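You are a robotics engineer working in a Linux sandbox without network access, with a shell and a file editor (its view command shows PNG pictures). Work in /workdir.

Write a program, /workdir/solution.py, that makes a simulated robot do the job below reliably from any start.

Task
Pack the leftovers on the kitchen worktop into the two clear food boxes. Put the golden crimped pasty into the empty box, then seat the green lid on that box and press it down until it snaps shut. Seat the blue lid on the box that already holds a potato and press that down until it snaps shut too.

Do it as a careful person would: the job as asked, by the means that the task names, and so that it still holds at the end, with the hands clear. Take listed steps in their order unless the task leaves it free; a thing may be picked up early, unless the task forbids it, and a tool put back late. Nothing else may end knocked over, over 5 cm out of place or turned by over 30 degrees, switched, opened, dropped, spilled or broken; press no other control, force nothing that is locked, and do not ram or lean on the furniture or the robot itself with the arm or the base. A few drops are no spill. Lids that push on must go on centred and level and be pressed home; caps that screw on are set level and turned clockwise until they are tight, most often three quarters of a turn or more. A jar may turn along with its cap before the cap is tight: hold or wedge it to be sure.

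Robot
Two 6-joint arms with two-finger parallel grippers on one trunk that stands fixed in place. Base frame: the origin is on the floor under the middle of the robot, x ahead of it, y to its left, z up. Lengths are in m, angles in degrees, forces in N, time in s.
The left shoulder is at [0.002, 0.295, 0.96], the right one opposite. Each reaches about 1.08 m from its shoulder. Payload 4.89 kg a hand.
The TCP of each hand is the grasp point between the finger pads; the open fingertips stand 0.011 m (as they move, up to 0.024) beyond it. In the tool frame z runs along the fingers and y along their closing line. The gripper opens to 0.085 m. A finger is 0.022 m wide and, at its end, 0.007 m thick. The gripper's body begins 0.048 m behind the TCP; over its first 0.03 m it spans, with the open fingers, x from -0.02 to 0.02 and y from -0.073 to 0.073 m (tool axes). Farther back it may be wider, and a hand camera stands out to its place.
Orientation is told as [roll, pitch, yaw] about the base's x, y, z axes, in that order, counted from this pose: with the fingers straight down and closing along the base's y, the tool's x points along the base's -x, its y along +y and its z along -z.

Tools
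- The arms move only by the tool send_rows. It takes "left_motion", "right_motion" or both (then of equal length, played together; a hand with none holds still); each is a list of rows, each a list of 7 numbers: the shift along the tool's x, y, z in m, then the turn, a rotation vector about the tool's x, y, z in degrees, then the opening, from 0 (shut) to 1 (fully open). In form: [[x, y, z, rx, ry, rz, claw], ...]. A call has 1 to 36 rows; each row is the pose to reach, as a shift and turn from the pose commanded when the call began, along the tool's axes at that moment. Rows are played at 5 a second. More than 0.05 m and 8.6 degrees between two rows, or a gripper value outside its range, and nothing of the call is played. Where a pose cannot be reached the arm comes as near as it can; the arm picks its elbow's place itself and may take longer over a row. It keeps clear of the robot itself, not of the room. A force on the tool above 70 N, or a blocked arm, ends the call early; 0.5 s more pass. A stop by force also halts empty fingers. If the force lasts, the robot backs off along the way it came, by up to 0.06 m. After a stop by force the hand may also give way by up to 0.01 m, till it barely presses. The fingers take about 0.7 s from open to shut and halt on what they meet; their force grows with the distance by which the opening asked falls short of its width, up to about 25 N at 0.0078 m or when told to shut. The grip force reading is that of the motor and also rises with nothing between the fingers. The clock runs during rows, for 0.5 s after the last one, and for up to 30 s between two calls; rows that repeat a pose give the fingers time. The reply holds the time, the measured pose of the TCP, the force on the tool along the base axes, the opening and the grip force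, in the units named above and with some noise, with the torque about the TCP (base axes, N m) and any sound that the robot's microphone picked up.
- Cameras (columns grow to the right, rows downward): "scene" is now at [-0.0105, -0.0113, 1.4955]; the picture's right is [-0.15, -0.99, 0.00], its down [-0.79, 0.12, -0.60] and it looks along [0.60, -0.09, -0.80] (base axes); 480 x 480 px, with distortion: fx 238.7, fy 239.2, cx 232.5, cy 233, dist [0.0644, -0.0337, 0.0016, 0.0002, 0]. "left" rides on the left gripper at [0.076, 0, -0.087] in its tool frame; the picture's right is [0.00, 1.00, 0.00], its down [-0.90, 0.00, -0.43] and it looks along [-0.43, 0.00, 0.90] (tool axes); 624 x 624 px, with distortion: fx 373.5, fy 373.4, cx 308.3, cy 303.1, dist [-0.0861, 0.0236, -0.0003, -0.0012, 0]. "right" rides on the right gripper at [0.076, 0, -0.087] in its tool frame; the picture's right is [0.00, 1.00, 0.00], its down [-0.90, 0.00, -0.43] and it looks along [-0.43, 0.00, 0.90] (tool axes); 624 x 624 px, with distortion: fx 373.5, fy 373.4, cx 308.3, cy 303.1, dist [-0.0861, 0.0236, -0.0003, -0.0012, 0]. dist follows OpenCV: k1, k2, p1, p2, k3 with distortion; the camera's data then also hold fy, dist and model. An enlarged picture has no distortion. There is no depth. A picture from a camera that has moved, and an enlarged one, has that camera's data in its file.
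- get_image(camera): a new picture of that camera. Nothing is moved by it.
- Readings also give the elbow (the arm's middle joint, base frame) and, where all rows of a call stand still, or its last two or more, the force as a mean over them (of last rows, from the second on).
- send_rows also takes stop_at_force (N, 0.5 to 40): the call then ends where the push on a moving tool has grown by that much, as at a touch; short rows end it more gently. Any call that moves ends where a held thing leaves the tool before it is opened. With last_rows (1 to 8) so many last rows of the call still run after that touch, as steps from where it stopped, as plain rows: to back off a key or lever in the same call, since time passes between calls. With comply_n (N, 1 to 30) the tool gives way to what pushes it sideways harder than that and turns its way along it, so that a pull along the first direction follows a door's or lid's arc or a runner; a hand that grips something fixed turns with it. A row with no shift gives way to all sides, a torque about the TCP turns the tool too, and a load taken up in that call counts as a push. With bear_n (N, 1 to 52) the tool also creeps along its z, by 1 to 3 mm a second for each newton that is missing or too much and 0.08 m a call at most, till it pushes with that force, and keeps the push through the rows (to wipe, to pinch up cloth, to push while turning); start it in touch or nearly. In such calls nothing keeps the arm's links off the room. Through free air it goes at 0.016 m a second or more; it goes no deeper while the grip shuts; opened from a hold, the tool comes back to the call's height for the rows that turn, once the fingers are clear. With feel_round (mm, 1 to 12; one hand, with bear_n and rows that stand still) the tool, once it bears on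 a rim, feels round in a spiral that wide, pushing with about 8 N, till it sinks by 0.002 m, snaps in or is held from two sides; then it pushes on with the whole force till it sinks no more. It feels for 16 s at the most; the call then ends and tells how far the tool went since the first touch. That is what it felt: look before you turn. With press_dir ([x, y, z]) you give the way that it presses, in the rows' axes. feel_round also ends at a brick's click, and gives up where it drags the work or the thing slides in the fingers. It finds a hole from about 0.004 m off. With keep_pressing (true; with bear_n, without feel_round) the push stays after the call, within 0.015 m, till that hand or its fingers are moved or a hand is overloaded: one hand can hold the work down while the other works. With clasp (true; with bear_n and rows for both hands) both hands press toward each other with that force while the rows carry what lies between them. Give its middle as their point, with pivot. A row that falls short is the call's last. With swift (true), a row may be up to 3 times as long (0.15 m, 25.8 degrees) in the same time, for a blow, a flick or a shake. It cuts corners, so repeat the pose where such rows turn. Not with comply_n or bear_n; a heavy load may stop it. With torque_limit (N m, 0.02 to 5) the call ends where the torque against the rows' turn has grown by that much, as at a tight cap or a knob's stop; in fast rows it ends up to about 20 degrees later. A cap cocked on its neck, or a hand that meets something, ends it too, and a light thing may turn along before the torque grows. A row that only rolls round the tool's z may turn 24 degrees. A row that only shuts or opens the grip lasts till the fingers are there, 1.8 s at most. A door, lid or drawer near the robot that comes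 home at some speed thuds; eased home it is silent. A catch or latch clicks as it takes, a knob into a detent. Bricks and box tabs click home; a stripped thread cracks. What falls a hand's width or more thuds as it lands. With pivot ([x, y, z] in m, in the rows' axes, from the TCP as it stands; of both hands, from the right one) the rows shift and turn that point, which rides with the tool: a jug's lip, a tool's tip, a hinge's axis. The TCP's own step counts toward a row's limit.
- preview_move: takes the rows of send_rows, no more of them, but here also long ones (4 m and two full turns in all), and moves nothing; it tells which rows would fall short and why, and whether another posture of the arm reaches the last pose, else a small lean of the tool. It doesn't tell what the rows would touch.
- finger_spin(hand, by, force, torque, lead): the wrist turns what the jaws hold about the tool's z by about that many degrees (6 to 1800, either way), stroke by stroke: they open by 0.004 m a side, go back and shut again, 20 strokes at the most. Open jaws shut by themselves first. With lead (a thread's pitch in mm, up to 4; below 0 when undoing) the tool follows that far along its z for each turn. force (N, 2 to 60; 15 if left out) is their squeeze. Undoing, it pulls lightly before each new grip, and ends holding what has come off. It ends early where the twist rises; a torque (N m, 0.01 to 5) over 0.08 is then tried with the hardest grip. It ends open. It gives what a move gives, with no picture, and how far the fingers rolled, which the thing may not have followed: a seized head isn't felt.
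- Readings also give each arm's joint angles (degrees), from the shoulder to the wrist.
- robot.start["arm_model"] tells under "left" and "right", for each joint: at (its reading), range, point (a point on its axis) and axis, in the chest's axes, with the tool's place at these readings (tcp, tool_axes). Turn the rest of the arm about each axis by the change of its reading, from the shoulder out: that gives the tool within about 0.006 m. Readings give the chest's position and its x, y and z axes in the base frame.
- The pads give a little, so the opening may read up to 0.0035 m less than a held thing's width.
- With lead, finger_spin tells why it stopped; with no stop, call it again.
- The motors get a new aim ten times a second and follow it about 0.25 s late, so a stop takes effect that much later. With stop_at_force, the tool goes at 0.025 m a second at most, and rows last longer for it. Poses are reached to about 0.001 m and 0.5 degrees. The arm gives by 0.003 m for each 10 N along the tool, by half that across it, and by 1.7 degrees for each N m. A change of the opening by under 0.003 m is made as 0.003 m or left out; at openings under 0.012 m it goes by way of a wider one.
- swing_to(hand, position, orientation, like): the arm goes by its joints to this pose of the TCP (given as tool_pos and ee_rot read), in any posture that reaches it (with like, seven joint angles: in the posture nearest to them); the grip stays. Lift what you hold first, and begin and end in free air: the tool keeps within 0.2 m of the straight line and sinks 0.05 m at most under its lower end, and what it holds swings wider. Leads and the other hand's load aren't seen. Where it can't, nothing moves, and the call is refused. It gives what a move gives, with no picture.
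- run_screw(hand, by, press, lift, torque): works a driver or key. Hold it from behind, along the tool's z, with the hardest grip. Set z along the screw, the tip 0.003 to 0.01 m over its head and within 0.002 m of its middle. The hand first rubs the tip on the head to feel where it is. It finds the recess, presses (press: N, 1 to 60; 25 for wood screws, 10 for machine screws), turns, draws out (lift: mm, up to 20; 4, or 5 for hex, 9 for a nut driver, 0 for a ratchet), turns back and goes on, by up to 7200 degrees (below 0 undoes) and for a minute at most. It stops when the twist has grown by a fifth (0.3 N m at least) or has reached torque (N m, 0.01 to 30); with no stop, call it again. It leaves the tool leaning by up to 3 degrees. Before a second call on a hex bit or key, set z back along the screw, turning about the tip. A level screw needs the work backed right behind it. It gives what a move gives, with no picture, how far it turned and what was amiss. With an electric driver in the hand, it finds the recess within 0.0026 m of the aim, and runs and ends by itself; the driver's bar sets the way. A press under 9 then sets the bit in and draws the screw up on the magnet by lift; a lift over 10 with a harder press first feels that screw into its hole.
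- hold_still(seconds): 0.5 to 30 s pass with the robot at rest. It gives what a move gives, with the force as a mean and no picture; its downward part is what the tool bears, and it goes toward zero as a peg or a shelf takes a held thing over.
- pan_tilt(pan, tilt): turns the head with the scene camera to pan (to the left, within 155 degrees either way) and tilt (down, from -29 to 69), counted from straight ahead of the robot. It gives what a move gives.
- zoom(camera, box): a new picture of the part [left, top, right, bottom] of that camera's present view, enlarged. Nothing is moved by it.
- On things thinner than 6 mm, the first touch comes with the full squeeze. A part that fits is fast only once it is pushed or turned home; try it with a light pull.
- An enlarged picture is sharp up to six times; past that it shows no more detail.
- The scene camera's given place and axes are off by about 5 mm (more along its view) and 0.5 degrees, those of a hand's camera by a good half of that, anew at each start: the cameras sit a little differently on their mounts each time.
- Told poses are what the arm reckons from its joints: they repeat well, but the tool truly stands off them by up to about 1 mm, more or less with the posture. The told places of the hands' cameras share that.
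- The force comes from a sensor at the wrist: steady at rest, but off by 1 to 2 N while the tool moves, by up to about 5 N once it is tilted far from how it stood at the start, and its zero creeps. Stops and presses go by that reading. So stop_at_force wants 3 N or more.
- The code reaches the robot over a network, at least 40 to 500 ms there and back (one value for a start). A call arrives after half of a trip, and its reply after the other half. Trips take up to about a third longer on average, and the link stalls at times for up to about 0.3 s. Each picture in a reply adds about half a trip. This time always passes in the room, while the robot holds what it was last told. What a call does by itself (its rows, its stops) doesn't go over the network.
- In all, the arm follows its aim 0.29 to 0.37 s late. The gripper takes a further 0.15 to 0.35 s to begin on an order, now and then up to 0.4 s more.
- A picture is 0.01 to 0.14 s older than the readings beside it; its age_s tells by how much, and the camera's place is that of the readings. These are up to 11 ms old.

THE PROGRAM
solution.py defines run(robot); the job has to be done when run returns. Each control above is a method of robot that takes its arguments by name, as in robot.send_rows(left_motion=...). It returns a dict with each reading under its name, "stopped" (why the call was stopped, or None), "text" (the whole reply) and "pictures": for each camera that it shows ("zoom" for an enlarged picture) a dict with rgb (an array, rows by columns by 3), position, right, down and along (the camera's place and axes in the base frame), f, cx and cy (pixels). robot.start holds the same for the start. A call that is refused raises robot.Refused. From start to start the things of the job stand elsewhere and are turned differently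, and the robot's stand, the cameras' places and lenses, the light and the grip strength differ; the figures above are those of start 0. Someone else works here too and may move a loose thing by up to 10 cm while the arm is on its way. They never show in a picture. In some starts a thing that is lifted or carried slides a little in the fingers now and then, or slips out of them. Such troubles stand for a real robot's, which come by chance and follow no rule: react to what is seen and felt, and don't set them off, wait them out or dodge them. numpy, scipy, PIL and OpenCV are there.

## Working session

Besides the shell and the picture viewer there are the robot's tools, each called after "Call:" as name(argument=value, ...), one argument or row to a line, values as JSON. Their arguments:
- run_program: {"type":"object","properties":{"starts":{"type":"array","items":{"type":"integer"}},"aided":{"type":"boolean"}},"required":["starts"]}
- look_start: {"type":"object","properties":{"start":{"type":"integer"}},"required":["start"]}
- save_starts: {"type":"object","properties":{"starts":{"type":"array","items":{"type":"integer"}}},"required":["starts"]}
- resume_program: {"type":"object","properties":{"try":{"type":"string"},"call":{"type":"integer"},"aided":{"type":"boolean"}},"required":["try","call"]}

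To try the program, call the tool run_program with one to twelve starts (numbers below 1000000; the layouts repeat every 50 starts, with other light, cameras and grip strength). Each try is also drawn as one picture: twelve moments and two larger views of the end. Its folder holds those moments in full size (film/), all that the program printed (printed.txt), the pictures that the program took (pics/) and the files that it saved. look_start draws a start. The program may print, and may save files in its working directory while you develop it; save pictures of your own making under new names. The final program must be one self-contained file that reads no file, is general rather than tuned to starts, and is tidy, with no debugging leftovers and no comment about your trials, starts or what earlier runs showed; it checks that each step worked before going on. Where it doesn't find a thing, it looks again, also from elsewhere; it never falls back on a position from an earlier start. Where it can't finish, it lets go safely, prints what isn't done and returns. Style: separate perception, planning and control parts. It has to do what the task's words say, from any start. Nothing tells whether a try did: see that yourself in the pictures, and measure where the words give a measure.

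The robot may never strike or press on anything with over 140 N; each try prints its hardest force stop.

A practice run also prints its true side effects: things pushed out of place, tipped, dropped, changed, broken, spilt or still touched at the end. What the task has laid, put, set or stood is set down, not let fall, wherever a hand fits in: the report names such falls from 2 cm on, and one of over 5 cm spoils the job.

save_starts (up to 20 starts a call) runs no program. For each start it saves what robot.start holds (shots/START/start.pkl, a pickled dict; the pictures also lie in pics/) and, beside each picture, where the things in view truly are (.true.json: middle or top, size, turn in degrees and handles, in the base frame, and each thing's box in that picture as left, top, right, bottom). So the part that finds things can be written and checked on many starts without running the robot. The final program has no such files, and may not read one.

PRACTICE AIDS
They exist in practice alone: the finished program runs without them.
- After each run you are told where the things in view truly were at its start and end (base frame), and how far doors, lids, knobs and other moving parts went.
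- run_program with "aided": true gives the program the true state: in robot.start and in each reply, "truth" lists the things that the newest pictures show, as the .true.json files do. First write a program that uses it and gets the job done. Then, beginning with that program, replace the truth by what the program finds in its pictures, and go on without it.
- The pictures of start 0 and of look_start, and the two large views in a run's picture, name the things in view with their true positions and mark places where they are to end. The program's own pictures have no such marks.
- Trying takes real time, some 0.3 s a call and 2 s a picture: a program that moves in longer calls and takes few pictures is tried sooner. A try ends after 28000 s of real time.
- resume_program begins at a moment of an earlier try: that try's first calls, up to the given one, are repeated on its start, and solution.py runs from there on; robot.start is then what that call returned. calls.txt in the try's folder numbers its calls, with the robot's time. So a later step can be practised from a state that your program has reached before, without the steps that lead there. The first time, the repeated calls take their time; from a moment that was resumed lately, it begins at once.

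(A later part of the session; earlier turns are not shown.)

Call:
run_program(
  starts=[4,25,31],
  aided=true,
)

```text
start 4: the program ran to its end; ended at 210 s after 122 calls; force stops 0; side effects: none; picture: runs/022_start4/film.png
truly, at the start (base frame, m): pasty middle [0.919, -0.053, 0.947], turned 17.0 degrees; food box middle [0.734, 0.015, 0.96], turned 162.0 degrees; food box middle [0.502, 0.104, 0.96], turned -93.0 degrees; lid middle [0.475, -0.235, 0.948], turned -93.0 degrees; baking potato middle [0.502, 0.104, 0.959], turned -93.0 degrees; saucepan lid middle [0.662, -0.444, 1.045], turned -153.0 degrees; lid middle [0.521, 0.273, 0.948], turned -93.0 degrees; saucepan middle [0.588, -0.481, 0.979], turned -153.0 degrees
truly, at the end (base frame, m): pasty middle [0.897, -0.075, 0.947], turned 31.0 degrees; food box middle [0.734, 0.015, 0.96], turned 162.0 degrees; food box middle [0.502, 0.104, 0.96], turned -93.0 degrees; dial middle [0.881, 0.255, 0.978], turned to 0.0 degrees (shut 0.0, open 355.0); kitchen timer middle [0.881, 0.255, 0.947], turned -93.0 degrees; top north units drawer middle [0.664, 0.092, 0.805], slid to 0.0 (shut 0.0, open 0.475); baking potato middle [0.502, 0.104, 0.959], turned -93.0 degrees; baking potato middle [0.704, 0.314, 0.954], turned -93.0 degrees; second north units drawer middle [0.664, 0.092, 0.655], slid to 0.0 (shut 0.0, open 0.475)
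truly, parts that move: dial turns from 0 (shut) to 355 (open) degrees: 0 at the start, 0 to 0 on the way, 0 at the end; top north units drawer slides from 0 (shut) to 475 (open) mm: 0 at the start, 0 to 0 on the way, 0 at the end; second north units drawer slides from 0 (shut) to 475 (open) mm: 0 at the start, 0 to 0 on the way, 0 at the end
  [44] STOP stopped in row 7 (right hand): the held thing left the tool; the commanded pose is now the
  [63] STOP stopped in row 7 (right hand): the held thing left the tool; the commanded pose is now the
  [81] STOP stopped in row 5 (right hand): the held thing left the tool; the commanded pose is now the
  [119] STOP stopped in row 5 (right hand): the held thing left the tool; the commanded pose is now the

start 25: the program ran to its end; ended at 205 s after 136 calls; force stops 0; side effects: none; picture: runs/022_start25/film.png
truly, at the start (base frame, m): pasty middle [0.858, -0.083, 0.947], turned 14.0 degrees; food box middle [0.525, -0.111, 0.96], turned 162.0 degrees; food box middle [0.503, 0.054, 0.96], turned -94.0 degrees; lid middle [0.471, -0.285, 0.948], turned -94.0 degrees; baking potato middle [0.503, 0.054, 0.959], turned -94.0 degrees; lid middle [0.523, 0.223, 0.948], turned -94.0 degrees; saucepan lid middle [0.655, -0.496, 1.045], turned -154.0 degrees
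truly, at the end (base frame, m): pasty middle [0.816, -0.157, 0.947], turned 11.0 degrees; food box middle [0.525, -0.111, 0.96], turned 162.0 degrees; food box middle [0.503, 0.054, 0.96], turned -94.0 degrees; top north units drawer middle [0.664, 0.04, 0.805], slid to 0.0 (shut 0.0, open 0.475); dial middle [0.883, 0.2, 0.978], turned to 0.0 degrees (shut 0.0, open 355.0); kitchen timer middle [0.883, 0.2, 0.947], turned -94.0 degrees; lid middle [0.471, -0.285, 0.948], turned -94.0 degrees; baking potato middle [0.503, 0.054, 0.959], turned -94.0 degrees; saucepan middle [0.581, -0.533, 0.979], turned -154.0 degrees; second north units drawer middle [0.664, 0.04, 0.655], slid to 0.0 (shut 0.0, open 0.475); baking potato middle [0.706, 0.261, 0.954], turned -94.0 degrees
truly, parts that move: dial turns from 0 (shut) to 355 (open) degrees: 0 at the start, 0 to 0 on the way, 0 at the end; top north units drawer slides from 0 (shut) to 475 (open) mm: 0 at the start, 0 to 0 on the way, 0 at the end; second north units drawer slides from 0 (shut) to 475 (open) mm: 0 at the start, 0 to 0 on the way, 0 at the end
  [108] STOP stopped in row 3 (right hand): the held thing left the tool; the commanded pose is now the
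  [110] STOP stopped in row 5 (right hand): the held thing left the tool; the commanded pose is now the

start 31: the program ran to its end; ended at 234 s after 146 calls; force stops 0; side effects: none; picture: runs/022_start31/film.png
truly, at the start (base frame, m): pasty middle [0.817, -0.256, 0.947], turned 158.0 degrees; food box middle [0.591, -0.145, 0.96], turned 1.0 degrees; food box middle [0.495, 0.043, 0.96], turned -94.0 degrees; lid middle [0.458, -0.295, 0.948], turned -94.0 degrees; saucepan lid middle [0.639, -0.509, 1.045], turned -154.0 degrees; baking potato middle [0.495, 0.043, 0.959], turned -94.0 degrees; saucepan middle [0.564, -0.544, 0.979], turned -154.0 degrees; lid middle [0.518, 0.212, 0.948], turned -94.0 degrees
truly, at the end (base frame, m): pasty middle [0.791, -0.31, 0.947], turned 158.0 degrees; food box middle [0.591, -0.145, 0.96], turned 1.0 degrees; food box middle [0.495, 0.043, 0.96], turned -94.0 degrees; saucepan lid middle [0.639, -0.509, 1.045], turned -154.0 degrees; saucepan middle [0.564, -0.544, 0.979], turned -154.0 degrees; lid middle [0.458, -0.295, 0.948], turned -94.0 degrees; dinner plate middle [0.831, -0.666, 0.942], turned -94.0 degrees; top north units drawer middle [0.656, 0.027, 0.805], slid to 0.0 (shut 0.0, open 0.475)
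truly, parts that move: top north units drawer slides from 0 (shut) to 475 (open) mm: 0 at the start, 0 to 0 on the way, 0 at the end; dial turns from 0 (shut) to 355 (open) degrees: 0 at the start, 0 to 0 on the way, 0 at the end
```

```bash
cd /workdir && grep -h RESULT runs/022_start*/trace.txt
```

```text
[26] RESULT ask 67.8 lean 0 h 1.3 | -1 0 1 y-0 t0 gap69.2 g4.8 | -1 0 1 y-0 t0 gap69.2 g3.7 | -0 -1 1 y-0 t0 gap69.2 g3.8 | -1 0 1 y1 t0 gap69.2 g4.0 
[51] RESULT ask 67.0 lean 0 h 0.3 | 1 -0 1 y-0 t0 gap68.8 g5.9 | -0 -0 0 y-0 t0 gap68.8 g5.0 | -0 -0 1 y0 t0 gap68.8 g5.1 | 1 -0 0 y0 t0 gap68.8 g5.3 
[76] RESULT ask 66.2 lean 0 h 1.1 | 0 -0 0 y0 t0 gap68.3 g7.7 | -0 0 1 y0 t0 gap68.3 g6.5 | -0 -0 0 y-0 t0 gap68.3 g6.3 | -0 -0 1 y0 t0 gap68.3 g6.9 
[100] RESULT ask 67.8 lean 0 h 1.2 | 0 0 0 y0 t0 gap68.8 g5.6 | 0 -1 0 y0 t0 gap68.8 g5.0 | 0 -0 0 y-0 t0 gap68.8 g4.8 | 1 -0 1 y-0 t0 gap68.8 g5.3 
[113] RESULT ask 67.0 lean 0 h 2.1 | -0 -0 1 y-0 t0 gap69.2 g5.1  LOST stopped in row 5 (right hand): the held thing left the tool;
[136] RESULT ask 65.0 lean 0 h 1.6 | 0 0 0 y0 t0 gap68.1 g9.3 | 0 -0 1 y0 t0 gap68.1 g8.0 | -0 -0 1 y0 t0 gap68.1 g8.6 | -0 -0 1 y0 t0 gap68.1 g8.5 
[24] RESULT ask 67.8 lean 0 h 1.4 | -0 0 1 y0 t0 gap69.7 g3.3 | -0 -0 1 y0 t0 gap69.7 g3.7 | -0 -0 1 y-0 t0 gap69.7 g3.7 | -0 -1 0 y0 t0 gap69.7 g3.5 
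[48] RESULT ask 67.0 lean 0 h 0.6 | -1 -0 0 y-0 t0 gap69.1 g5.5 | -0 -1 0 y-0 t0 gap69.1 g4.7 | -1 -1 0 y-0 t0 gap69.1 g4.9 | -1 -1 1 y0 t0 gap69.1 g4.6 
[73] RESULT ask 66.2 lean 0 h 0.8 | 0 0 1 y-0 t0 gap68.9 g6.2 | -0 -0 -0 y-0 t0 gap68.9 g6.0 | 0 0 0 y0 t0 gap68.9 g6.1 | 0 0 1 y0 t0 gap68.9 g6.7 
[98] RESULT ask 67.8 lean 0 h 0.8 | -0 0 0 y0 t0 gap69.7 g4.3 | -0 -0 1 y0 t0 gap69.7 g2.6 | 0 0 0 y-0 t0 gap69.7 g3.4 | 1 0 1 y-0 t0 gap69.7 g2.8 
[123] RESULT ask 67.0 lean 0 h 2.0 | 0 0 1 y-0 t0 gap69.1 g5.3 | -0 -0 1 y-0 t0 gap69.1 g5.3 | -0 -0 1 y-0 t0 gap69.1 g4.8 | -0 -1 0 y-0 t0 gap69.1 g5.7 
[146] RESULT ask 65.0 lean 0 h 1.6 | 0 -1 0 y-0 t0 gap68.3 g8.7 | -0 -1 1 y-0 t0 gap68.3 g8.5 | -0 -0 1 y1 t0 gap68.3 g8.7 | -0 -0 0 y-0 t0 gap68.3 g8.2 
[24] RESULT ask 67.8 lean 12 h 1.1 | -0 0 0 y0 t0 gap69.6 g3.8 | -2 1 -1 y-0 t12 gap69.2 g3.7 | -2 -0 -2 y0 t12 gap69.2 g3.3 | -2 -0 -1 y0 t12 gap69.2 g3.3 
[47] RESULT ask 67.0 lean 12 h 1.0 | -1 0 1 y-0 t0 gap68.8 g5.8 | -0 -0 0 y-0 t0 gap69.2 g4.3 | -0 0 1 y0 t0 gap69.2 g4.2  LOST stopped in row 7 (right hand): the held thing left the tool;
[66] RESULT ask 66.2 lean 12 h 0.6 | -0 0 0 y0 t0 gap68.8 g6.5 | 0 0 0 y-0 t0 gap68.8 g5.2  LOST stopped in row 7 (right hand): the held thing left the tool;
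[84] RESULT ask 67.8 lean 12 h 0.4 | 0 -0 0 y0 t0 gap69.6 g3.1 | 0 0 0 y0 t0 gap69.2 g3.0  LOST stopped in row 5 (right hand): the held thing left the tool;
[109] RESULT ask 67.0 lean 12 h 2.1 | 0 0 0 y0 t0 gap68.8 g4.7 | -0 0 0 y0 t0 gap68.8 g4.7 | -1 -0 0 y1 t0 gap68.8 g5.3 | -1 1 -1 y-0 t3 gap68.8 g4.7 
[122] RESULT ask 65.0 lean 12 h 1.1 | 0 0 0 y-0 t0 gap68.4 g7.8  LOST stopped in row 5 (right hand): the held thing left the tool;
```

```bash
cd /workdir && ls -la . src dev && cat src/a_head.py src/b1_view.py
```

```text
.:
total 88
drwxr-xr-x  9 agent agent  4096 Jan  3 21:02 .
drwxr-xr-x 22 root  root   4096 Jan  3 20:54 ..
drwxr-xr-x  2 agent agent  4096 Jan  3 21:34 dev
drwxr-xr-x  2 agent agent  4096 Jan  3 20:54 pics
drwxr-xr-x 37 agent agent  4096 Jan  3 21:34 runs
drwxr-xr-x 37 agent agent  4096 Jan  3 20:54 shots
-rw-r--r--  1 agent agent 47324 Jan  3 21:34 solution.py
drwxr-xr-x  2 agent agent  4096 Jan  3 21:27 src
drwxr-xr-x  3 agent agent  4096 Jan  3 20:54 start0
drwxr-xr-x  2 agent agent  4096 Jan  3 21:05 view

dev:
total 100
drwxr-xr-x 2 agent agent 4096 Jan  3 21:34 .
drwxr-xr-x 9 agent agent 4096 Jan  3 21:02 ..
-rw-r--r-- 1 agent agent 2851 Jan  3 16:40 base.py
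-rwxr-xr-x 1 agent agent  123 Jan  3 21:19 build.sh
-rw-r--r-- 1 agent agent 3970 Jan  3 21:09 calib.pkl
-rw-r--r-- 1 agent agent  246 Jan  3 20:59 e1.py
-rw-r--r-- 1 agent agent 1181 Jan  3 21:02 e2.py
-rw-r--r-- 1 agent agent 1661 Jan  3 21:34 e3.py
-rw-r--r-- 1 agent agent 1822 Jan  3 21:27 load.py
-rw-r--r-- 1 agent agent  822 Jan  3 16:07 montage.py
-rw-r--r-- 1 agent agent 1328 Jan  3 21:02 rec.py
-rw-r--r-- 1 agent agent  407 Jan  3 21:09 t1.py
-rw-r--r-- 1 agent agent 1207 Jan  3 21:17 t10.py
-rw-r--r-- 1 agent agent 1715 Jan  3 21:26 t11.py
-rw-r--r-- 1 agent agent  765 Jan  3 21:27 t12.py
-rw-r--r-- 1 agent agent  213 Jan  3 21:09 t2.py
-rw-r--r-- 1 agent agent 1006 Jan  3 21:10 t3.py
-rw-r--r-- 1 agent agent 1146 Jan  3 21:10 t4.py
-rw-r--r-- 1 agent agent  776 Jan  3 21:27 t5.py
-rw-r--r-- 1 agent agent  653 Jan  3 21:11 t6.py
-rw-r--r-- 1 agent agent 1445 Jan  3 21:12 t7.py
-rw-r--r-- 1 agent agent  859 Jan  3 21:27 t8.py
-rw-r--r-- 1 agent agent  728 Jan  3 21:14 t9.py
-rw-r--r-- 1 agent agent 2116 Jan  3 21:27 trace.py
-rw-r--r-- 1 agent agent 1523 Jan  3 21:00 util.py

src:
total 60
drwxr-xr-x 2 agent agent  4096 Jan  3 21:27 .
drwxr-xr-x 9 agent agent  4096 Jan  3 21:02 ..
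-rw-r--r-- 1 agent agent  3719 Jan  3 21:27 a_head.py
-rw-r--r-- 1 agent agent  3809 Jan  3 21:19 b1_view.py
-rw-r--r-- 1 agent agent 10982 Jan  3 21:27 b2_plan.py
-rw-r--r-- 1 agent agent  9003 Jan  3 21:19 c_plan.py
-rw-r--r-- 1 agent agent  4749 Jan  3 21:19 d_arm.py
-rw-r--r-- 1 agent agent  9957 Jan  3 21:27 e_job.py
"""Pack the pasty into the empty food box, then snap the green and the blue lid shut.

The file has four parts: shared geometry, perception (pictures to poses), planning (poses
to grasps and paths) and control (the arms and the steps of the job). Poses are 4 x 4
matrices in the base frame; lengths are in metres and angles in degrees.
"""
from dataclasses import dataclass
from itertools import combinations, product

import cv2
import numpy as np
from scipy.ndimage import gaussian_filter1d
from scipy.optimize import least_squares
from scipy.spatial.transform import Rotation

# ======================================================================================
# Geometry
# ======================================================================================

WORKTOP = 0.93                  # standard height; every grasp feels for the true one
TRAVEL_HEIGHT = WORKTOP + 0.13  # of the TCP: loads clear the boxes, the wrist the cupboards

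BOX_HEIGHT = 0.061              # a box's frame lies in the middle of its foot, x lengthwise
BOX_HALF = (0.081, 0.045)
BOX_CORNER = 0.026

LID_HALF = (0.085, 0.049)       # a lid's frame lies in the middle of its top, x lengthwise
LID_HEIGHT = 0.027              # from its top to the ends of the tabs that it stands on
LID_SKIRT = 0.017
LID_RECESS = 0.004
LID_RIM_WIDTH = 0.012
LID_SEAT = BOX_HEIGHT + 0.0083  # height of a lid's top when it lies loose on a box

PASTY_WIDTH = 0.069             # its frame lies in the middle of its foot, y to the crimp

FULL_OPENING = 0.085
FINGER_HALF_WIDTH = 0.011
FINGERS_DOWN = np.diag([-1.0, 1.0, -1.0, 1.0])
HAND_CAMERA = np.array([0.076, 0.0, -0.087])


def shift(x=0.0, y=0.0, z=0.0):
    pose = np.eye(4)
    pose[:3, 3] = x, y, z
    return pose


def turn(x=0.0, y=0.0, z=0.0):
    """The pose that turns by a rotation vector."""
    pose = np.eye(4)
    pose[:3, :3] = cv2.Rodrigues(np.radians([x, y, z]))[0]
    return pose


def apply(pose, points):
    return np.asarray(points) @ pose[:3, :3].T + pose[:3, 3]


def relative(frame, pose):
    """The pose as seen from the frame."""
    return np.linalg.solve(frame, pose)


def at_height(pose, height):
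    return shift(z=height - pose[2, 3]) @ pose


def yaw_of(pose):
    return np.degrees(np.arctan2(pose[1, 0] - pose[0, 1], pose[0, 0] + pose[1, 1]))


def tilt_of(pose):
    return np.degrees(np.arccos(np.clip(pose[2, 2], -1.0, 1.0)))


def rotation_vector(pose):
    return Rotation.from_matrix(pose[:3, :3]).as_rotvec(degrees=True)


def apart(first, second):
    """Level distance between two poses."""
    return np.linalg.norm(first[:2, 3] - second[:2, 3])


def fingertip_reach(gap):
    """How far the fingertips stand beyond the TCP: they swing on arcs as they close."""
    return -0.0335 + np.sqrt(0.0585 ** 2 - (gap / 2 - 0.0055) ** 2)


def finger_solids(gap):
    """Corners of the two fingers and of their two linkages, in the tool's frame."""
    pad, tip = gap / 2, fingertip_reach(gap)
    finger = [(0.011, pad, tip), (0.011, pad + 0.007, tip), (0.007, pad + 0.015, tip - 0.012),
              (0.014, pad + 0.019, tip - 0.05), (0.014, pad, tip - 0.05)]
    linkage = [(0.014, pad, tip - 0.038), (0.007, pad + 0.029, tip - 0.034),
               (0.007, 0.068, -0.058), (0.02, 0.05, -0.07), (0.02, min(pad, 0.03), -0.06)]
    return np.array([[(sx * x, sy * y, z) for x, y, z in part for sx in (1, -1)]
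                     for part in (finger, linkage) for sy in (1, -1)])


def outside_box(points, box):
    """How far points lie outside the rim of a box as seen from above; negative inside."""
    beyond = abs(apply(np.linalg.inv(box), points)[:, :2]) - BOX_HALF + BOX_CORNER
    return np.linalg.norm(beyond.clip(0), axis=1) - BOX_CORNER


# ======================================================================================
# Perception
# ======================================================================================

class View:
    """A picture together with the camera that took it."""

    def __init__(self, rgb, pose, focal, centre, distortion=(0.0,) * 5):
        self.rgb, self.pose = rgb, pose
        self.matrix = np.array([[focal[0], 0, centre[0]], [0, focal[1], centre[1]], [0, 0, 1.0]])
        self.distortion = np.array(distortion, float)
        self.hidden = np.zeros(rgb.shape[:2], np.uint8)

    @classmethod
    def of(cls, picture, correction=np.eye(4)):
        pose = shift(*picture["position"])
        axes = np.transpose([picture["right"], picture["down"], picture["along"]])
        pose[:3, :3] = Rotation.from_matrix(axes).as_matrix()
        return cls(np.asarray(picture["rgb"], np.uint8), pose @ correction,
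                   (picture["f"], picture.get("fy", picture["f"])),
                   (picture["cx"], picture["cy"]), picture.get("dist", (0.0,) * 5))

    def project(self, points):
        local = (np.asarray(points) - self.pose[:3, 3]) @ self.pose[:3, :3]
        x, y = np.moveaxis(local[..., :2] / np.maximum(local[..., 2:], 0.005), -1, 0)
        k1, k2, p1, p2, k3 = self.distortion
        r2 = np.minimum(x * x + y * y, 2.0)
        radial = 1 + r2 * (k1 + r2 * (k2 + r2 * k3)) + 2 * (p1 * y + p2 * x)
        bent = np.stack([x * radial + p2 * r2, y * radial + p1 * r2], -1)
        return bent * self.matrix.diagonal()[:2] + self.matrix[:2, 2]

    def hide(self, points):
        """Ignore what lies behind a convex body."""
        hull = cv2.convexHull(self.project(points).astype(np.int32))
        cv2.fillConvexPoly(self.hidden, hull, 1)
        cv2.polylines(self.hidden, [hull], True, 1, thickness=9)

    def on_plane(self, pixels, height, correction=np.eye(4)):
        """Where the rays through the pixels meet a level plane."""
        pixels = np.asarray(pixels, float).reshape(-1, 1, 2)
        flat = cv2.undistortPoints(pixels, self.matrix, self.distortion).reshape(-1, 2)
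        pose = self.pose @ correction
        rays = np.c_[flat, np.ones(len(flat))] @ pose[:3, :3].T
        return pose[:3, 3] + rays * ((height - pose[2, 3]) / rays[:, 2:])


def sample(image, pixels, outside=np.nan):
    return cv2.remap(image, np.asarray(pixels, np.float32), None, cv2.INTER_LINEAR,
                     borderValue=(outside,) * 3)


def mount_correction(views):
    """How a hand camera really sits: the worktop's speckles must agree between its views."""
    sift, matcher = cv2.SIFT_create(2500), cv2.BFMatcher(crossCheck=True)
    features = [sift.detectAndCompute(view.rgb, None) for view in views]
    pairs = []
    for (one, (keys, codes)), (other, (other_keys, other_codes)) in combinations(
            zip(views, features), 2):
        pixels = np.array([(keys[match.queryIdx].pt, other_keys[match.trainIdx].pt)
                           for match in matcher.match(codes, other_codes)])
        misfit = one.on_plane(pixels[:, 0], WORKTOP) - other.on_plane(pixels[:, 1], WORKTOP)
        pixels = pixels[np.linalg.norm(misfit, axis=1) < 0.02]
        if len(pixels):
            pairs.append((one, other, pixels))

    def correction(values):
        return shift(*values[:3] / 1000) @ turn(*values[3:])

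    def residuals(values):
        mount = correction(values)
        misfits = [(one.on_plane(pixels[:, 0], WORKTOP, mount)
                    - other.on_plane(pixels[:, 1], WORKTOP, mount))[:, :2].ravel() * 1000
                   for one, other, pixels in pairs]
        return np.concatenate([*misfits, values * np.repeat([0.05, 0.5], 3)])

    fit = least_squares(residuals, np.zeros(6), loss="soft_l1", f_scale=0.3)
    return correction(fit.x)
```

```bash
cd /workdir && cat src/b2_plan.py
```

```text
def ramp(values, low, high):
    return np.clip((values - low) / (high - low), 0, 1)


class Overhead:
    """Views from one place, redrawn to scale on a level plane around a centre point."""

    def __init__(self, views, centre, half_size, scale):
        self.eye, self.height, self.scale = views[0].pose[:3, 3], centre[2], scale
        self.corner = np.asarray(centre[:2]) - half_size
        columns, rows = (2 * np.broadcast_to(half_size, 2) / scale).astype(int)
        x, y = np.meshgrid(np.arange(columns), np.arange(rows))
        ground = np.dstack([x * scale, y * scale, 0 * x]) + [*self.corner, self.height]
        self.rgb = np.full((rows, columns, 3), np.nan, np.float32)
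        for view in views:
            shown = np.where(view.hidden[..., None], np.nan, view.rgb).astype(np.float32)
            drawn = sample(shown, view.project(ground))
            self.rgb = np.where(np.isnan(self.rgb), drawn, self.rgb)
        self.seen = ~np.isnan(self.rgb[..., 0])
        self.rgb = self.balanced(self.rgb)
        self.cues = {}

    def balanced(self, rgb):
        """Colours in which the worktop's speckles are grey and its white ones read 1."""
        coarse, fine = (cv2.GaussianBlur(rgb, (0, 0), size / self.scale) for size in (0.004, 0.001))
        contrast = abs(fine - coarse)
        busy = cv2.blur(np.nan_to_num(contrast.min(axis=2)), (round(0.02 / self.scale),) * 2)
        speckled = (busy >= np.percentile(busy[self.seen], 70)) & ~np.isnan(contrast[..., 0])
        cast, middle = np.median(contrast[speckled], axis=0), np.median(coarse[speckled], axis=0)
        rgb = (rgb - middle) * (cast.mean() / cast) + middle.mean()
        return np.nan_to_num(rgb / np.percentile(rgb[speckled], 90)).clip(0, None)

    def project(self, points):
        rays = np.asarray(points) - self.eye
        ground = self.eye[:2] + rays[..., :2] * (self.height - self.eye[2]) / rays[..., 2:]
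        return (ground - self.corner) / self.scale

    def disc(self, radius):
        size = 2 * max(1, round(radius / self.scale)) + 1
        return cv2.getStructuringElement(cv2.MORPH_ELLIPSE, (size, size))

    def cue(self, colour):
        """A map that is about 1 higher on a thing of that colour than on the worktop."""
        if colour in self.cues:
            return self.cues[colour]
        rgb = cv2.GaussianBlur(self.rgb, (0, 0), 0.7)
        red, green, blue = cv2.split(rgb)
        bright = np.maximum(np.maximum(red, green), blue)
        if colour == "clear":  # milky plastic veils the black speckles behind it
            cue = 3.0 * np.sqrt(rgb.min(axis=2) + 0.1)
        elif colour == "golden":
            cue = ramp((red - blue) / (bright + 0.1), 0.04, 0.2) * ramp(green, 0.3, 0.7)
            cue = cv2.morphologyEx(cue, cv2.MORPH_CLOSE, self.disc(0.003))
        elif colour == "green":
            cue = ramp((green - np.maximum(red, blue)) / (bright + 0.2), 0.02, 0.25)
        else:
            cue = ramp((blue - np.maximum(red, green)) / (bright + 0.2), 0.02, 0.2)
        inner = cv2.erode(self.seen.astype(np.uint8), np.ones((5, 5))) > 0
        self.cues[colour] = np.where(inner, cue, np.nan).astype(np.float32)
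        return self.cues[colour]


def rounded_ring(half_length, half_width, radius, height):
    angles = np.radians(np.linspace(0, 90, 7))
    x = half_length - radius + radius * np.cos(angles)
    y = half_width - radius + radius * np.sin(angles)
    return np.concatenate([np.c_[sx * x, sy * y, np.full(7, height)]
                           for sx, sy in product((1, -1), repeat=2)])


def half_moon(half_length, back, front, height):
    angles = np.radians(np.linspace(0, 180, 19))
    return np.c_[half_length * np.cos(angles), back + (front - back) * np.sin(angles),
                 np.full(19, height)]


@dataclass(frozen=True, eq=False)
class Thing:
    """What one of the things of the job looks like."""
    name: str
    colour: str
    solid: np.ndarray       # corners of its convex shape
    standing: float         # height of its frame when it stands on the worktop
    widest: float = 0.0     # height of its widest part in its frame
    period: int = 180       # of its rotational symmetry
    least_fit: float = 0.7  # share of its visible outline that has to show as an edge


BOX_SOLID = np.concatenate([rounded_ring(*BOX_HALF, BOX_CORNER, BOX_HEIGHT - 0.0015),
                            rounded_ring(0.071, 0.035, 0.016, 0.0)])
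LID_SOLID = np.concatenate([rounded_ring(*LID_HALF, 0.030, -0.003),
                            rounded_ring(*LID_HALF, 0.030, -LID_SKIRT),
                            list(product((-0.0863, 0.0863), (-0.025, 0.025), (-0.006, -LID_HEIGHT)))])
PASTY_SOLID = np.concatenate([half_moon(0.059, -0.0345, 0.035, 0.002),
                              half_moon(0.061, -0.035, 0.037, 0.009),
                              half_moon(0.050, -0.031, 0.028, 0.021),
                              half_moon(0.037, -0.025, 0.018, 0.030),
                              half_moon(0.023, -0.017, 0.007, 0.037)])

PASTY = Thing("pasty", "golden", PASTY_SOLID, WORKTOP, 0.009, period=360, least_fit=0.45)
PASTY_BOX = Thing("box for the pasty", "clear", BOX_SOLID, WORKTOP, BOX_HEIGHT)
POTATO_BOX = Thing("box with the potato", "clear", BOX_SOLID, WORKTOP, BOX_HEIGHT)
GREEN_LID = Thing("green lid", "green", LID_SOLID, WORKTOP + LID_HEIGHT)
BLUE_LID = Thing("blue lid", "blue", LID_SOLID, WORKTOP + LID_HEIGHT)
BOXES = (PASTY_BOX, POTATO_BOX)


def silhouette(overhead, thing, pose, count):
    """Evenly spaced points of the shape that form its outline, and the outward normals there."""
    pixels = overhead.project(apply(pose, thing.solid))
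    hull = cv2.convexHull(pixels.astype(np.float32), returnPoints=False)[:, 0]
    start, end = hull, np.roll(hull, -1)
    lengths = np.linalg.norm(pixels[end] - pixels[start], axis=1)
    along = (np.arange(count) + 0.5) * lengths.sum() / count
    side = np.searchsorted(lengths.cumsum(), along)
    left = ((lengths.cumsum()[side] - along) / lengths[side])[:, None]
    points = left * thing.solid[start[side]] + (1 - left) * thing.solid[end[side]]
    tangents = (pixels[end] - pixels[start])[side] / lengths[side, None]
    return points, tangents[:, ::-1] * [1, -1]


@dataclass
class Sighting:
    pose: np.ndarray
    support: float  # share of the outline that lies on an edge in the picture
    visible: float  # share of the outline that could be seen at all

    def shows(self, thing):
        return self.support >= thing.least_fit * max(self.visible, 0.3)


ON_THE_LEVEL = (20, 20, 0, 0, 0, 20)  # play along x, y, z in mm and about x, y, z in degrees
IN_THE_GRIP = (10, 0.1, 0.03, 10, 10, 0.1)


def fit_outline(overhead, thing, pose, play=ON_THE_LEVEL, pivot=(0.0, 0.0, 0.0)):
    """Move a shape, with this much play about the pivot, till its outline lies on edges."""
    def moved(values):
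        change = values[:6] * play
        return pose @ shift(*(pivot + change[:3] / 1000)) @ turn(*change[3:]) @ shift(*-pivot)

    def misfit(values):
        travelled = (overhead.project(apply(moved(values), points)) - pixels) * normals
        swell = 2.5 * np.tanh(values[6])  # blur makes things look a little larger or smaller
        return travelled.sum(axis=2).mean(axis=1) + swell - edges

    def residuals(values):
        return np.r_[weights * span / 4 * np.arctan(misfit(values) / (span / 4)), values]

    pivot, best = np.asarray(pivot), np.zeros(7)
    for reach in (0.014, 0.007, 0.004, 0.0025):
        outline = silhouette(overhead, thing, moved(best), 512)
        points, normals = (part.reshape(64, 8, -1) for part in outline)
        pixels = overhead.project(apply(moved(best), points))
        span = max(3.0, reach / overhead.scale)
        edges, weights, visible = falling_edges(overhead.cue(thing.colour), pixels, normals, span)
        best = least_squares(residuals, best, method="lm", xtol=1e-4).x
    return Sighting(moved(best), np.mean(weights * (abs(misfit(best)) < 2.0)), visible.mean())


def falling_edges(cue, pixels, normals, span):
    """For each piece of an outline: how far out the cue falls, how clearly, and if it is seen."""
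    blur, offsets = max(1.2, span / 5), np.arange(-2 * span, 2 * span, 0.25)
    across = pixels.reshape(-1, 1, 2) + offsets[:, None] * normals.reshape(-1, 1, 2)
    strips = sample(cue, across).reshape(*pixels.shape[:2], -1).min(axis=1)
    falls = -gaussian_filter1d(strips, 4 * blur, order=1, truncate=2.5) * 10 * blur
    visible = ~np.isnan(falls[:, len(offsets) // 2])
    falls = np.nan_to_num(falls) * (abs(offsets) <= span) * visible[:, None]
    return offsets[falls.argmax(axis=1)], ramp(falls.max(axis=1), 0.1, 0.4), visible


def search(overhead, thing, height, tries=4):
    """The places where the thing seems to stand, the most convincing first."""
    cue = overhead.cue(thing.colour)
    smooth = cv2.morphologyEx(np.nan_to_num(cue, nan=9.0), cv2.MORPH_OPEN, overhead.disc(0.005))
    smooth[np.isnan(cue)] = np.nan
    margin, side = 0.008 / overhead.scale, 0.25 * (overhead.eye[2] - height)
    nudges = np.array(list(product(np.arange(-side / 2, side / 2, 0.008), repeat=2)))
    far_corner = overhead.corner + np.array(cue.shape[::-1]) * overhead.scale
    guesses = []
    for x, y, yaw in product(*map(np.arange, overhead.corner, far_corner, (side, side)),
                             range(0, thing.period, 12)):
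        pose = shift(x, y, height) @ turn(z=yaw)
        points, normals = silhouette(overhead, thing, pose, 32)
        pixels = overhead.project(apply(pose, points)) + nudges[:, None] / overhead.scale
        falls = sample(smooth, pixels - margin * normals) - sample(smooth, pixels + margin * normals)
        scores = np.clip(np.nan_to_num(falls), -0.3, 0.8).mean(axis=1)
        guesses.append((scores.max(), shift(*nudges[scores.argmax()]) @ pose))
    guesses.sort(key=lambda guess: -guess[0])
    tried = []
    for _, pose in guesses:
        if all(apart(pose, other) > 0.04 for other in tried):
            tried.append(pose)
        if len(tried) == tries:
            break
    return sorted((fit_outline(overhead, thing, pose) for pose in tried),
                  key=lambda sighting: -sighting.support)


def holds_food(overhead, box):
    spots = apply(box, rounded_ring(0.015, 0.008, 0.008, 0.04))
    return np.nan_to_num(sample(overhead.cue("golden"), overhead.project(spots)[None])).mean() > 0.6


def recognise(overhead, thing, places):
    """The best sighting of a thing; boxes are told apart by their last place, or their contents."""
    for sighting in search(overhead, thing, thing.standing):
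        if thing not in BOXES:
            return sighting
        if all(box in places for box in BOXES):
            which = min(BOXES, key=lambda box: apart(places[box], sighting.pose))
        else:
            which = POTATO_BOX if holds_food(overhead, sighting.pose) else PASTY_BOX
        if which is thing:
            return sighting
    return Sighting(np.eye(4), 0.0, 0.0)
```

```bash
cd /workdir && cat src/c_plan.py src/d_arm.py
```

```text
# ======================================================================================
# Planning
# ======================================================================================

HOVER = 0.025       # the last of every approach goes straight down
RIM_OPENING = 0.03  # with which the fingers straddle a lid's rim


class ArmModel:
    """Closed-form posture of one arm, elbow up, with lengths from the robot's own model."""

    REACH_MARGIN = 0.006
    TWIST_MARGIN = 8.0
    FOREARM_RADIUS = 0.045

    def __init__(self, model, chest):
        points = np.array(model["point"])
        self.shoulder = points[0] + chest
        self.inward = -np.sign(self.shoulder[1])
        across, wrist_axis, hand_axis = np.array(model["axis"])[[1, 5, 6]]
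        links = np.diff(points[2:5], axis=0)
        self.upper, self.fore = np.linalg.norm(np.cross(links, across), axis=1)
        self.offset = abs((points[6] - points[0]) @ across)
        self.wrist = abs((points[6] - points[4]) @ wrist_axis)
        self.hand = abs((model["tcp"] - points[5]) @ hand_axis)
        self.twist_limit = model["range"][6][1] - self.TWIST_MARGIN

    def posture(self, pose):
        """Heading of the arm's plane, stretch from shoulder to wrist, twist of the hand."""
        axis = pose[:3, 2]
        centre = pose[:3, 3] - self.hand * axis - self.shoulder
        sidestep = np.arcsin(min(1.0, self.offset / np.hypot(*centre[:2])))
        heading = np.arctan2(centre[1], centre[0]) - self.inward * sidestep
        normal = np.array([-np.sin(heading), np.cos(heading), 0.0])
        link = np.cross(axis, normal)
        link /= np.linalg.norm(link)
        stretch = np.linalg.norm(centre - self.wrist * link - self.inward * self.offset * normal)
        twist = np.arctan2(-pose[:3, 1] @ link, -pose[:3, 0] @ link)
        return np.degrees(heading), stretch, np.degrees(twist)

    def shortfall(self, pose):
        return self.posture(pose)[1] - (self.upper + self.fore - self.REACH_MARGIN)

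    def strain(self, pose):
        """Cost of a pose: infinite out of reach, high where the forearm swings outward."""
        heading, stretch, twist = self.posture(pose)
        spare = self.upper + self.fore - self.REACH_MARGIN - stretch
        if spare < 0 or abs(twist) > self.twist_limit:
            return np.inf
        outward = max(0.0, -self.inward * heading - 7.0)
        return 2.0 * outward + 200.0 * max(0.0, 0.02 - spare) + abs(twist) / 90.0 + stretch

    def drawn_in(self, pose):
        """The pose, shifted level toward the shoulder as far as it takes to reach it."""
        inward = self.shoulder[:2] - pose[:2, 3]
        step = shift(*(0.004 * inward / np.linalg.norm(inward)))
        for _ in range(150):
            if self.shortfall(pose) < -0.002:
                break
            pose = step @ pose
        return pose

    def rest_pose(self):
        """High up: out of the head's view of the worktop and above the other arm's wrist."""
        return shift(0.37, -self.inward * 0.21, 1.44) @ FINGERS_DOWN

    def path(self, start, end, step, pivot=(0.0, 0.0, 0.0)):
        """Poses that take the pivot straight from start to end within the wrist's range."""
        leans, yaws = [], []
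        for pose in (start, end):
            upright = pose @ FINGERS_DOWN
            heading = self.posture(pose)[0]
            yaws.append(heading + (yaw_of(upright) - heading + 180.0) % 360.0 - 180.0)
            leans.append(rotation_vector(upright @ turn(z=-yaws[-1])))
        first, last = apply(start, pivot), apply(end, pivot)
        angle = abs(yaws[1] - yaws[0]) + np.linalg.norm(leans[1] - leans[0])
        length = np.linalg.norm(last - first) + np.radians(angle) * np.linalg.norm(pivot)
        count = max(1, int(np.ceil(max(length / step, angle / 8.0))))
        return [shift(*(first + part * (last - first)))
                @ turn(*(leans[0] + part * (leans[1] - leans[0])))
                @ turn(z=yaws[0] + part * (yaws[1] - yaws[0]))
                @ FINGERS_DOWN @ shift(*-np.asarray(pivot))
                for part in np.arange(1, count + 1) / count]


def viewpoint(model, target):
    """A tool pose from which the hand's camera sees the whole target, lying crosswise."""
    options = []
    for flip, lean in product((90.0, -90.0), (0.0, 10.0, 20.0, 30.0, 40.0)):
        outward = target[:2, 3] - model.shoulder[:2]
        outward /= np.linalg.norm(outward)
        facing = turn(z=yaw_of(target) + flip)
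        if lean > 10.0:
            facing = turn(z=np.degrees(np.arctan2(outward[1], outward[0])))
        pose = turn(lean * outward[1], -lean * outward[0]) @ facing @ FINGERS_DOWN
        pose = at_height(pose, TRAVEL_HEIGHT)
        camera, sight = apply(pose, HAND_CAMERA), pose[:3, :3] @ [-0.18, 0.0, 1.0]
        seen = camera + sight * (target[2, 3] - camera[2]) / sight[2]
        pose = shift(*(target[:2, 3] - seen[:2])) @ pose
        reached = model.drawn_in(pose)
        options.append((model.strain(reached) + 0.3 * lean + 300.0 * apart(pose, reached), reached))
    return min(options, key=lambda option: option[0])[1]


def calibration_viewpoints(model, spot):
    """Tool poses, turned against each other, that look down on the same patch."""
    centre = model.drawn_in(shift(spot[0], spot[1], TRAVEL_HEIGHT + 0.1) @ FINGERS_DOWN)
    heading = model.posture(centre)[0]
    return [shift(centre[0, 3], centre[1, 3], TRAVEL_HEIGHT - drop) @ turn(z=heading + yaw)
            @ shift(x=ahead) @ FINGERS_DOWN
            for yaw, ahead, drop in ((-80.0, 0.02, 0.0), (0.0, -0.02, 0.03), (0.0, 0.04, 0.0),
                                     (80.0, 0.02, 0.0))]


def pinch(gap, flip, pitch):
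    """A tool pose that pinches along y over the origin, its lowest corner at height zero."""
    pose = turn(y=pitch) @ turn(z=flip) @ FINGERS_DOWN
    low_side = -np.sign(pose[2, 0]) * min(1.0, abs(pitch) / 40.0)
    middle = apply(pose, [low_side * FINGER_HALF_WIDTH, 0.0, fingertip_reach(gap)])
    lowest = apply(pose, finger_solids(gap)[0])[:, 2].min()
    return shift(-middle[0], -middle[1], -lowest) @ pose


def lean_of(tool):
    return tilt_of(tool @ FINGERS_DOWN)


def holds_on(thing):
    """The ways to hold a thing, as tool poses in its frame; leaning ones reach farther."""
    if thing is PASTY:
        return [pinch(PASTY_WIDTH, flip, pitch)
                for flip, pitch in product((0, 180), range(-24, 25, 6))]
    rim = LID_HALF[1] - LID_RIM_WIDTH / 2
    return [shift(0.0, side * rim, -LID_RECESS) @ pinch(LID_RIM_WIDTH, flip, pitch)
            for side, flip, pitch in product((1, -1), (0, 180), range(-54, 55, 6))]


def seats_in(box, thing):
    """The poses in which a thing may be let go in or on a box."""
    height = BOX_HEIGHT if thing is PASTY else LID_SEAT
    return [box @ shift(z=height) @ turn(z=half_turn) for half_turn in (0, 180)]


def access_cost(model, tool, gap, boxes=()):
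    """Cost of coming down on a pose: infinite if it is out of reach or a box is in the way."""
    corners = apply(tool, np.concatenate(finger_solids(gap)))
    low = corners[corners[:, 2] < WORKTOP + BOX_HEIGHT + 0.002]
    if any((outside_box(low, box) < 0.002).any() for box in boxes):
        return np.inf
    if apply(tool, HAND_CAMERA)[2] < WORKTOP + BOX_HEIGHT + 0.025:
        return np.inf
    return max(model.strain(tool), model.strain(shift(z=HOVER) @ tool)) + 0.25 * lean_of(tool)


def best_seat(model, thing, hold, box):
    return min(seats_in(box, thing), key=lambda seat: access_cost(model, seat @ hold, 0.0))


def plan_transfer(models, thing, box, places):
    """The arm and the hold with which a thing goes best to its box; None if there is none."""
    boxes = [places[box] for box in BOXES]
    gap = FULL_OPENING if thing is PASTY else RIM_OPENING
    options = []
    for (side, model), hold in product(models.items(), holds_on(thing)):
        seat = best_seat(model, thing, hold, places[box])
        options.append((access_cost(model, places[thing] @ hold, gap, boxes)
                        + access_cost(model, seat @ hold, gap), side, hold))
    cost, side, hold = min(options, key=lambda option: option[0])
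    return (side, hold) if np.isfinite(cost) else None


def plan_press(model, lid, tool):
    """A tool pose with the shut fingers on the middle of a lid, turned little from the tool's."""
    options = [lid @ shift(z=-LID_RECESS) @ turn(z=yaw) @ pinch(0.0, 0, pitch)
               for yaw, pitch in product(range(0, 360, 30), range(-30, 31, 5))]
    return min(options, key=lambda pose: access_cost(model, pose, 0.0)
               + np.linalg.norm(rotation_vector(relative(tool, pose))) / 60.0)


def peek_pose(model, seat, hold):
    """A tool pose beside the seat, from which the camera sees the box past the load."""
    sides = [-np.sign(hold[1, 3])] if abs(hold[1, 3]) > 0.02 else [1.0, -1.0]
    options = [at_height(seat @ shift(y=0.065 * side) @ hold, TRAVEL_HEIGHT) for side in sides]
    return model.drawn_in(min(options, key=model.shortfall))


# ======================================================================================
# Control
# ======================================================================================

class Setback(Exception):
    """A step did not turn out as planned and has to be begun anew."""


class Arm:
    """Moves one hand; every call starts from the pose that was last measured."""

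    TOUCH_FORCE = 3.0

    def __init__(self, robot, side):
        self.robot, self.side = robot, side
        self.reply = robot.start
        self.model = ArmModel(robot.start["arm_model"][side], robot.start["chest position"])
        self.opening = FULL_OPENING
        self.resting = False

    def reading(self, name):
        return np.asarray(self.reply[f"{self.side}_{name}"])

    @property
    def pose(self):
        pose = shift(*self.reading("tool_pos"))
        pose[:3, :3] = Rotation.from_euler("xyz", self.reading("ee_rot"), degrees=True).as_matrix()
        return pose @ FINGERS_DOWN

    @property
    def gap(self):
        return float(self.reading("finger_gap"))

    def _send(self, steps, openings, **options):
        rows = [[*map(float, step[:3, 3]), *map(float, rotation_vector(step)),
                 float(np.clip(opening / FULL_OPENING, 0.0, 1.0))]
                for step, opening in zip(steps, openings)]
        self.reply = self.robot.send_rows(**{f"{self.side}_motion": rows}, **options)
        return self.reply["stopped"]

    def follow(self, poses, **options):
        """Play the poses; returns why the robot stopped early, or None."""
        origin = self.pose
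        for first in range(0, len(poses), 36):
            part = poses[first:first + 36]
            stopped = self._send([relative(origin, pose) for pose in part],
                                 [self.opening] * len(part), **options)
            if stopped:
                return stopped
            if "out of reach" in self.reply["text"]:
                return "a pose was out of reach"
            origin = part[-1]
        return None

    def move(self, *waypoints, step=0.04, pivot=(0.0, 0.0, 0.0)):
        """Go through free air by the waypoints and come to rest at the last."""
        poses = [self.pose]
        for waypoint in waypoints:
            poses += self.model.path(poses[-1], waypoint, step, pivot)
        stopped = self.follow(poses[1:] + poses[-1:])
        if stopped:
            raise Setback(stopped)

    def settle(self, goal):
        """Go a short way and correct what the joints' friction leaves undone."""
        for _ in range(3):
            self.move(goal, step=0.01)
            if np.linalg.norm(goal[:3, 3] - self.pose[:3, 3]) < 0.0004:
                break

    def travel(self, goal, step=0.04, pivot=(0.0, 0.0, 0.0)):
        """Go up to the travel height, across, and down to the goal."""
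        over = [self.model.drawn_in(at_height(pose, TRAVEL_HEIGHT)) for pose in (self.pose, goal)]
        self.resting = False
        self.move(*over, goal, step=step, pivot=pivot)

    def rest(self):
        if self.resting:
            return
        rest = self.model.rest_pose()
        if self.pose[2, 3] < TRAVEL_HEIGHT + 0.05:
            self.travel(rest)
        else:
            self.move(rest)
        self.resting = True

    def feel(self, goal, step=0.002):
        """Creep toward the goal; True if something stopped the hand, twice at one place."""
        touched_at = None
        for _ in range(8):
            poses = self.model.path(self.pose, goal, step)
            stopped = self.follow(poses, stop_at_force=self.TOUCH_FORCE)
            if not stopped:
                return False
            if "as much as was asked" not in stopped:
                raise Setback(stopped)
            if touched_at is not None and abs(self.pose[2, 3] - touched_at) < 0.0006:
                return True
            touched_at, step = self.pose[2, 3], min(step, 0.001)
        return True

    def grip(self, *openings):
        """Drive the fingers through the openings while the arm holds still."""
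        openings = openings + openings[-1:] * 2
        self.opening = openings[-1]
        self._send([np.eye(4)] * len(openings), openings)

    def press(self, limit):
        """Press down harder and harder, up to the limit; True as soon as something snaps."""
        rest = self.reading("wrist_force")[2]
        for _ in range(15):
            step = relative(self.pose, shift(z=-0.001) @ self.pose)
            stopped = self._send([step, step @ step, step @ step @ step], [self.opening] * 3)
            if "snap" in self.reply.get("heard", ""):
                return True
            if stopped or self.reading("wrist_force")[2] - rest > limit:
                break
        return False
```

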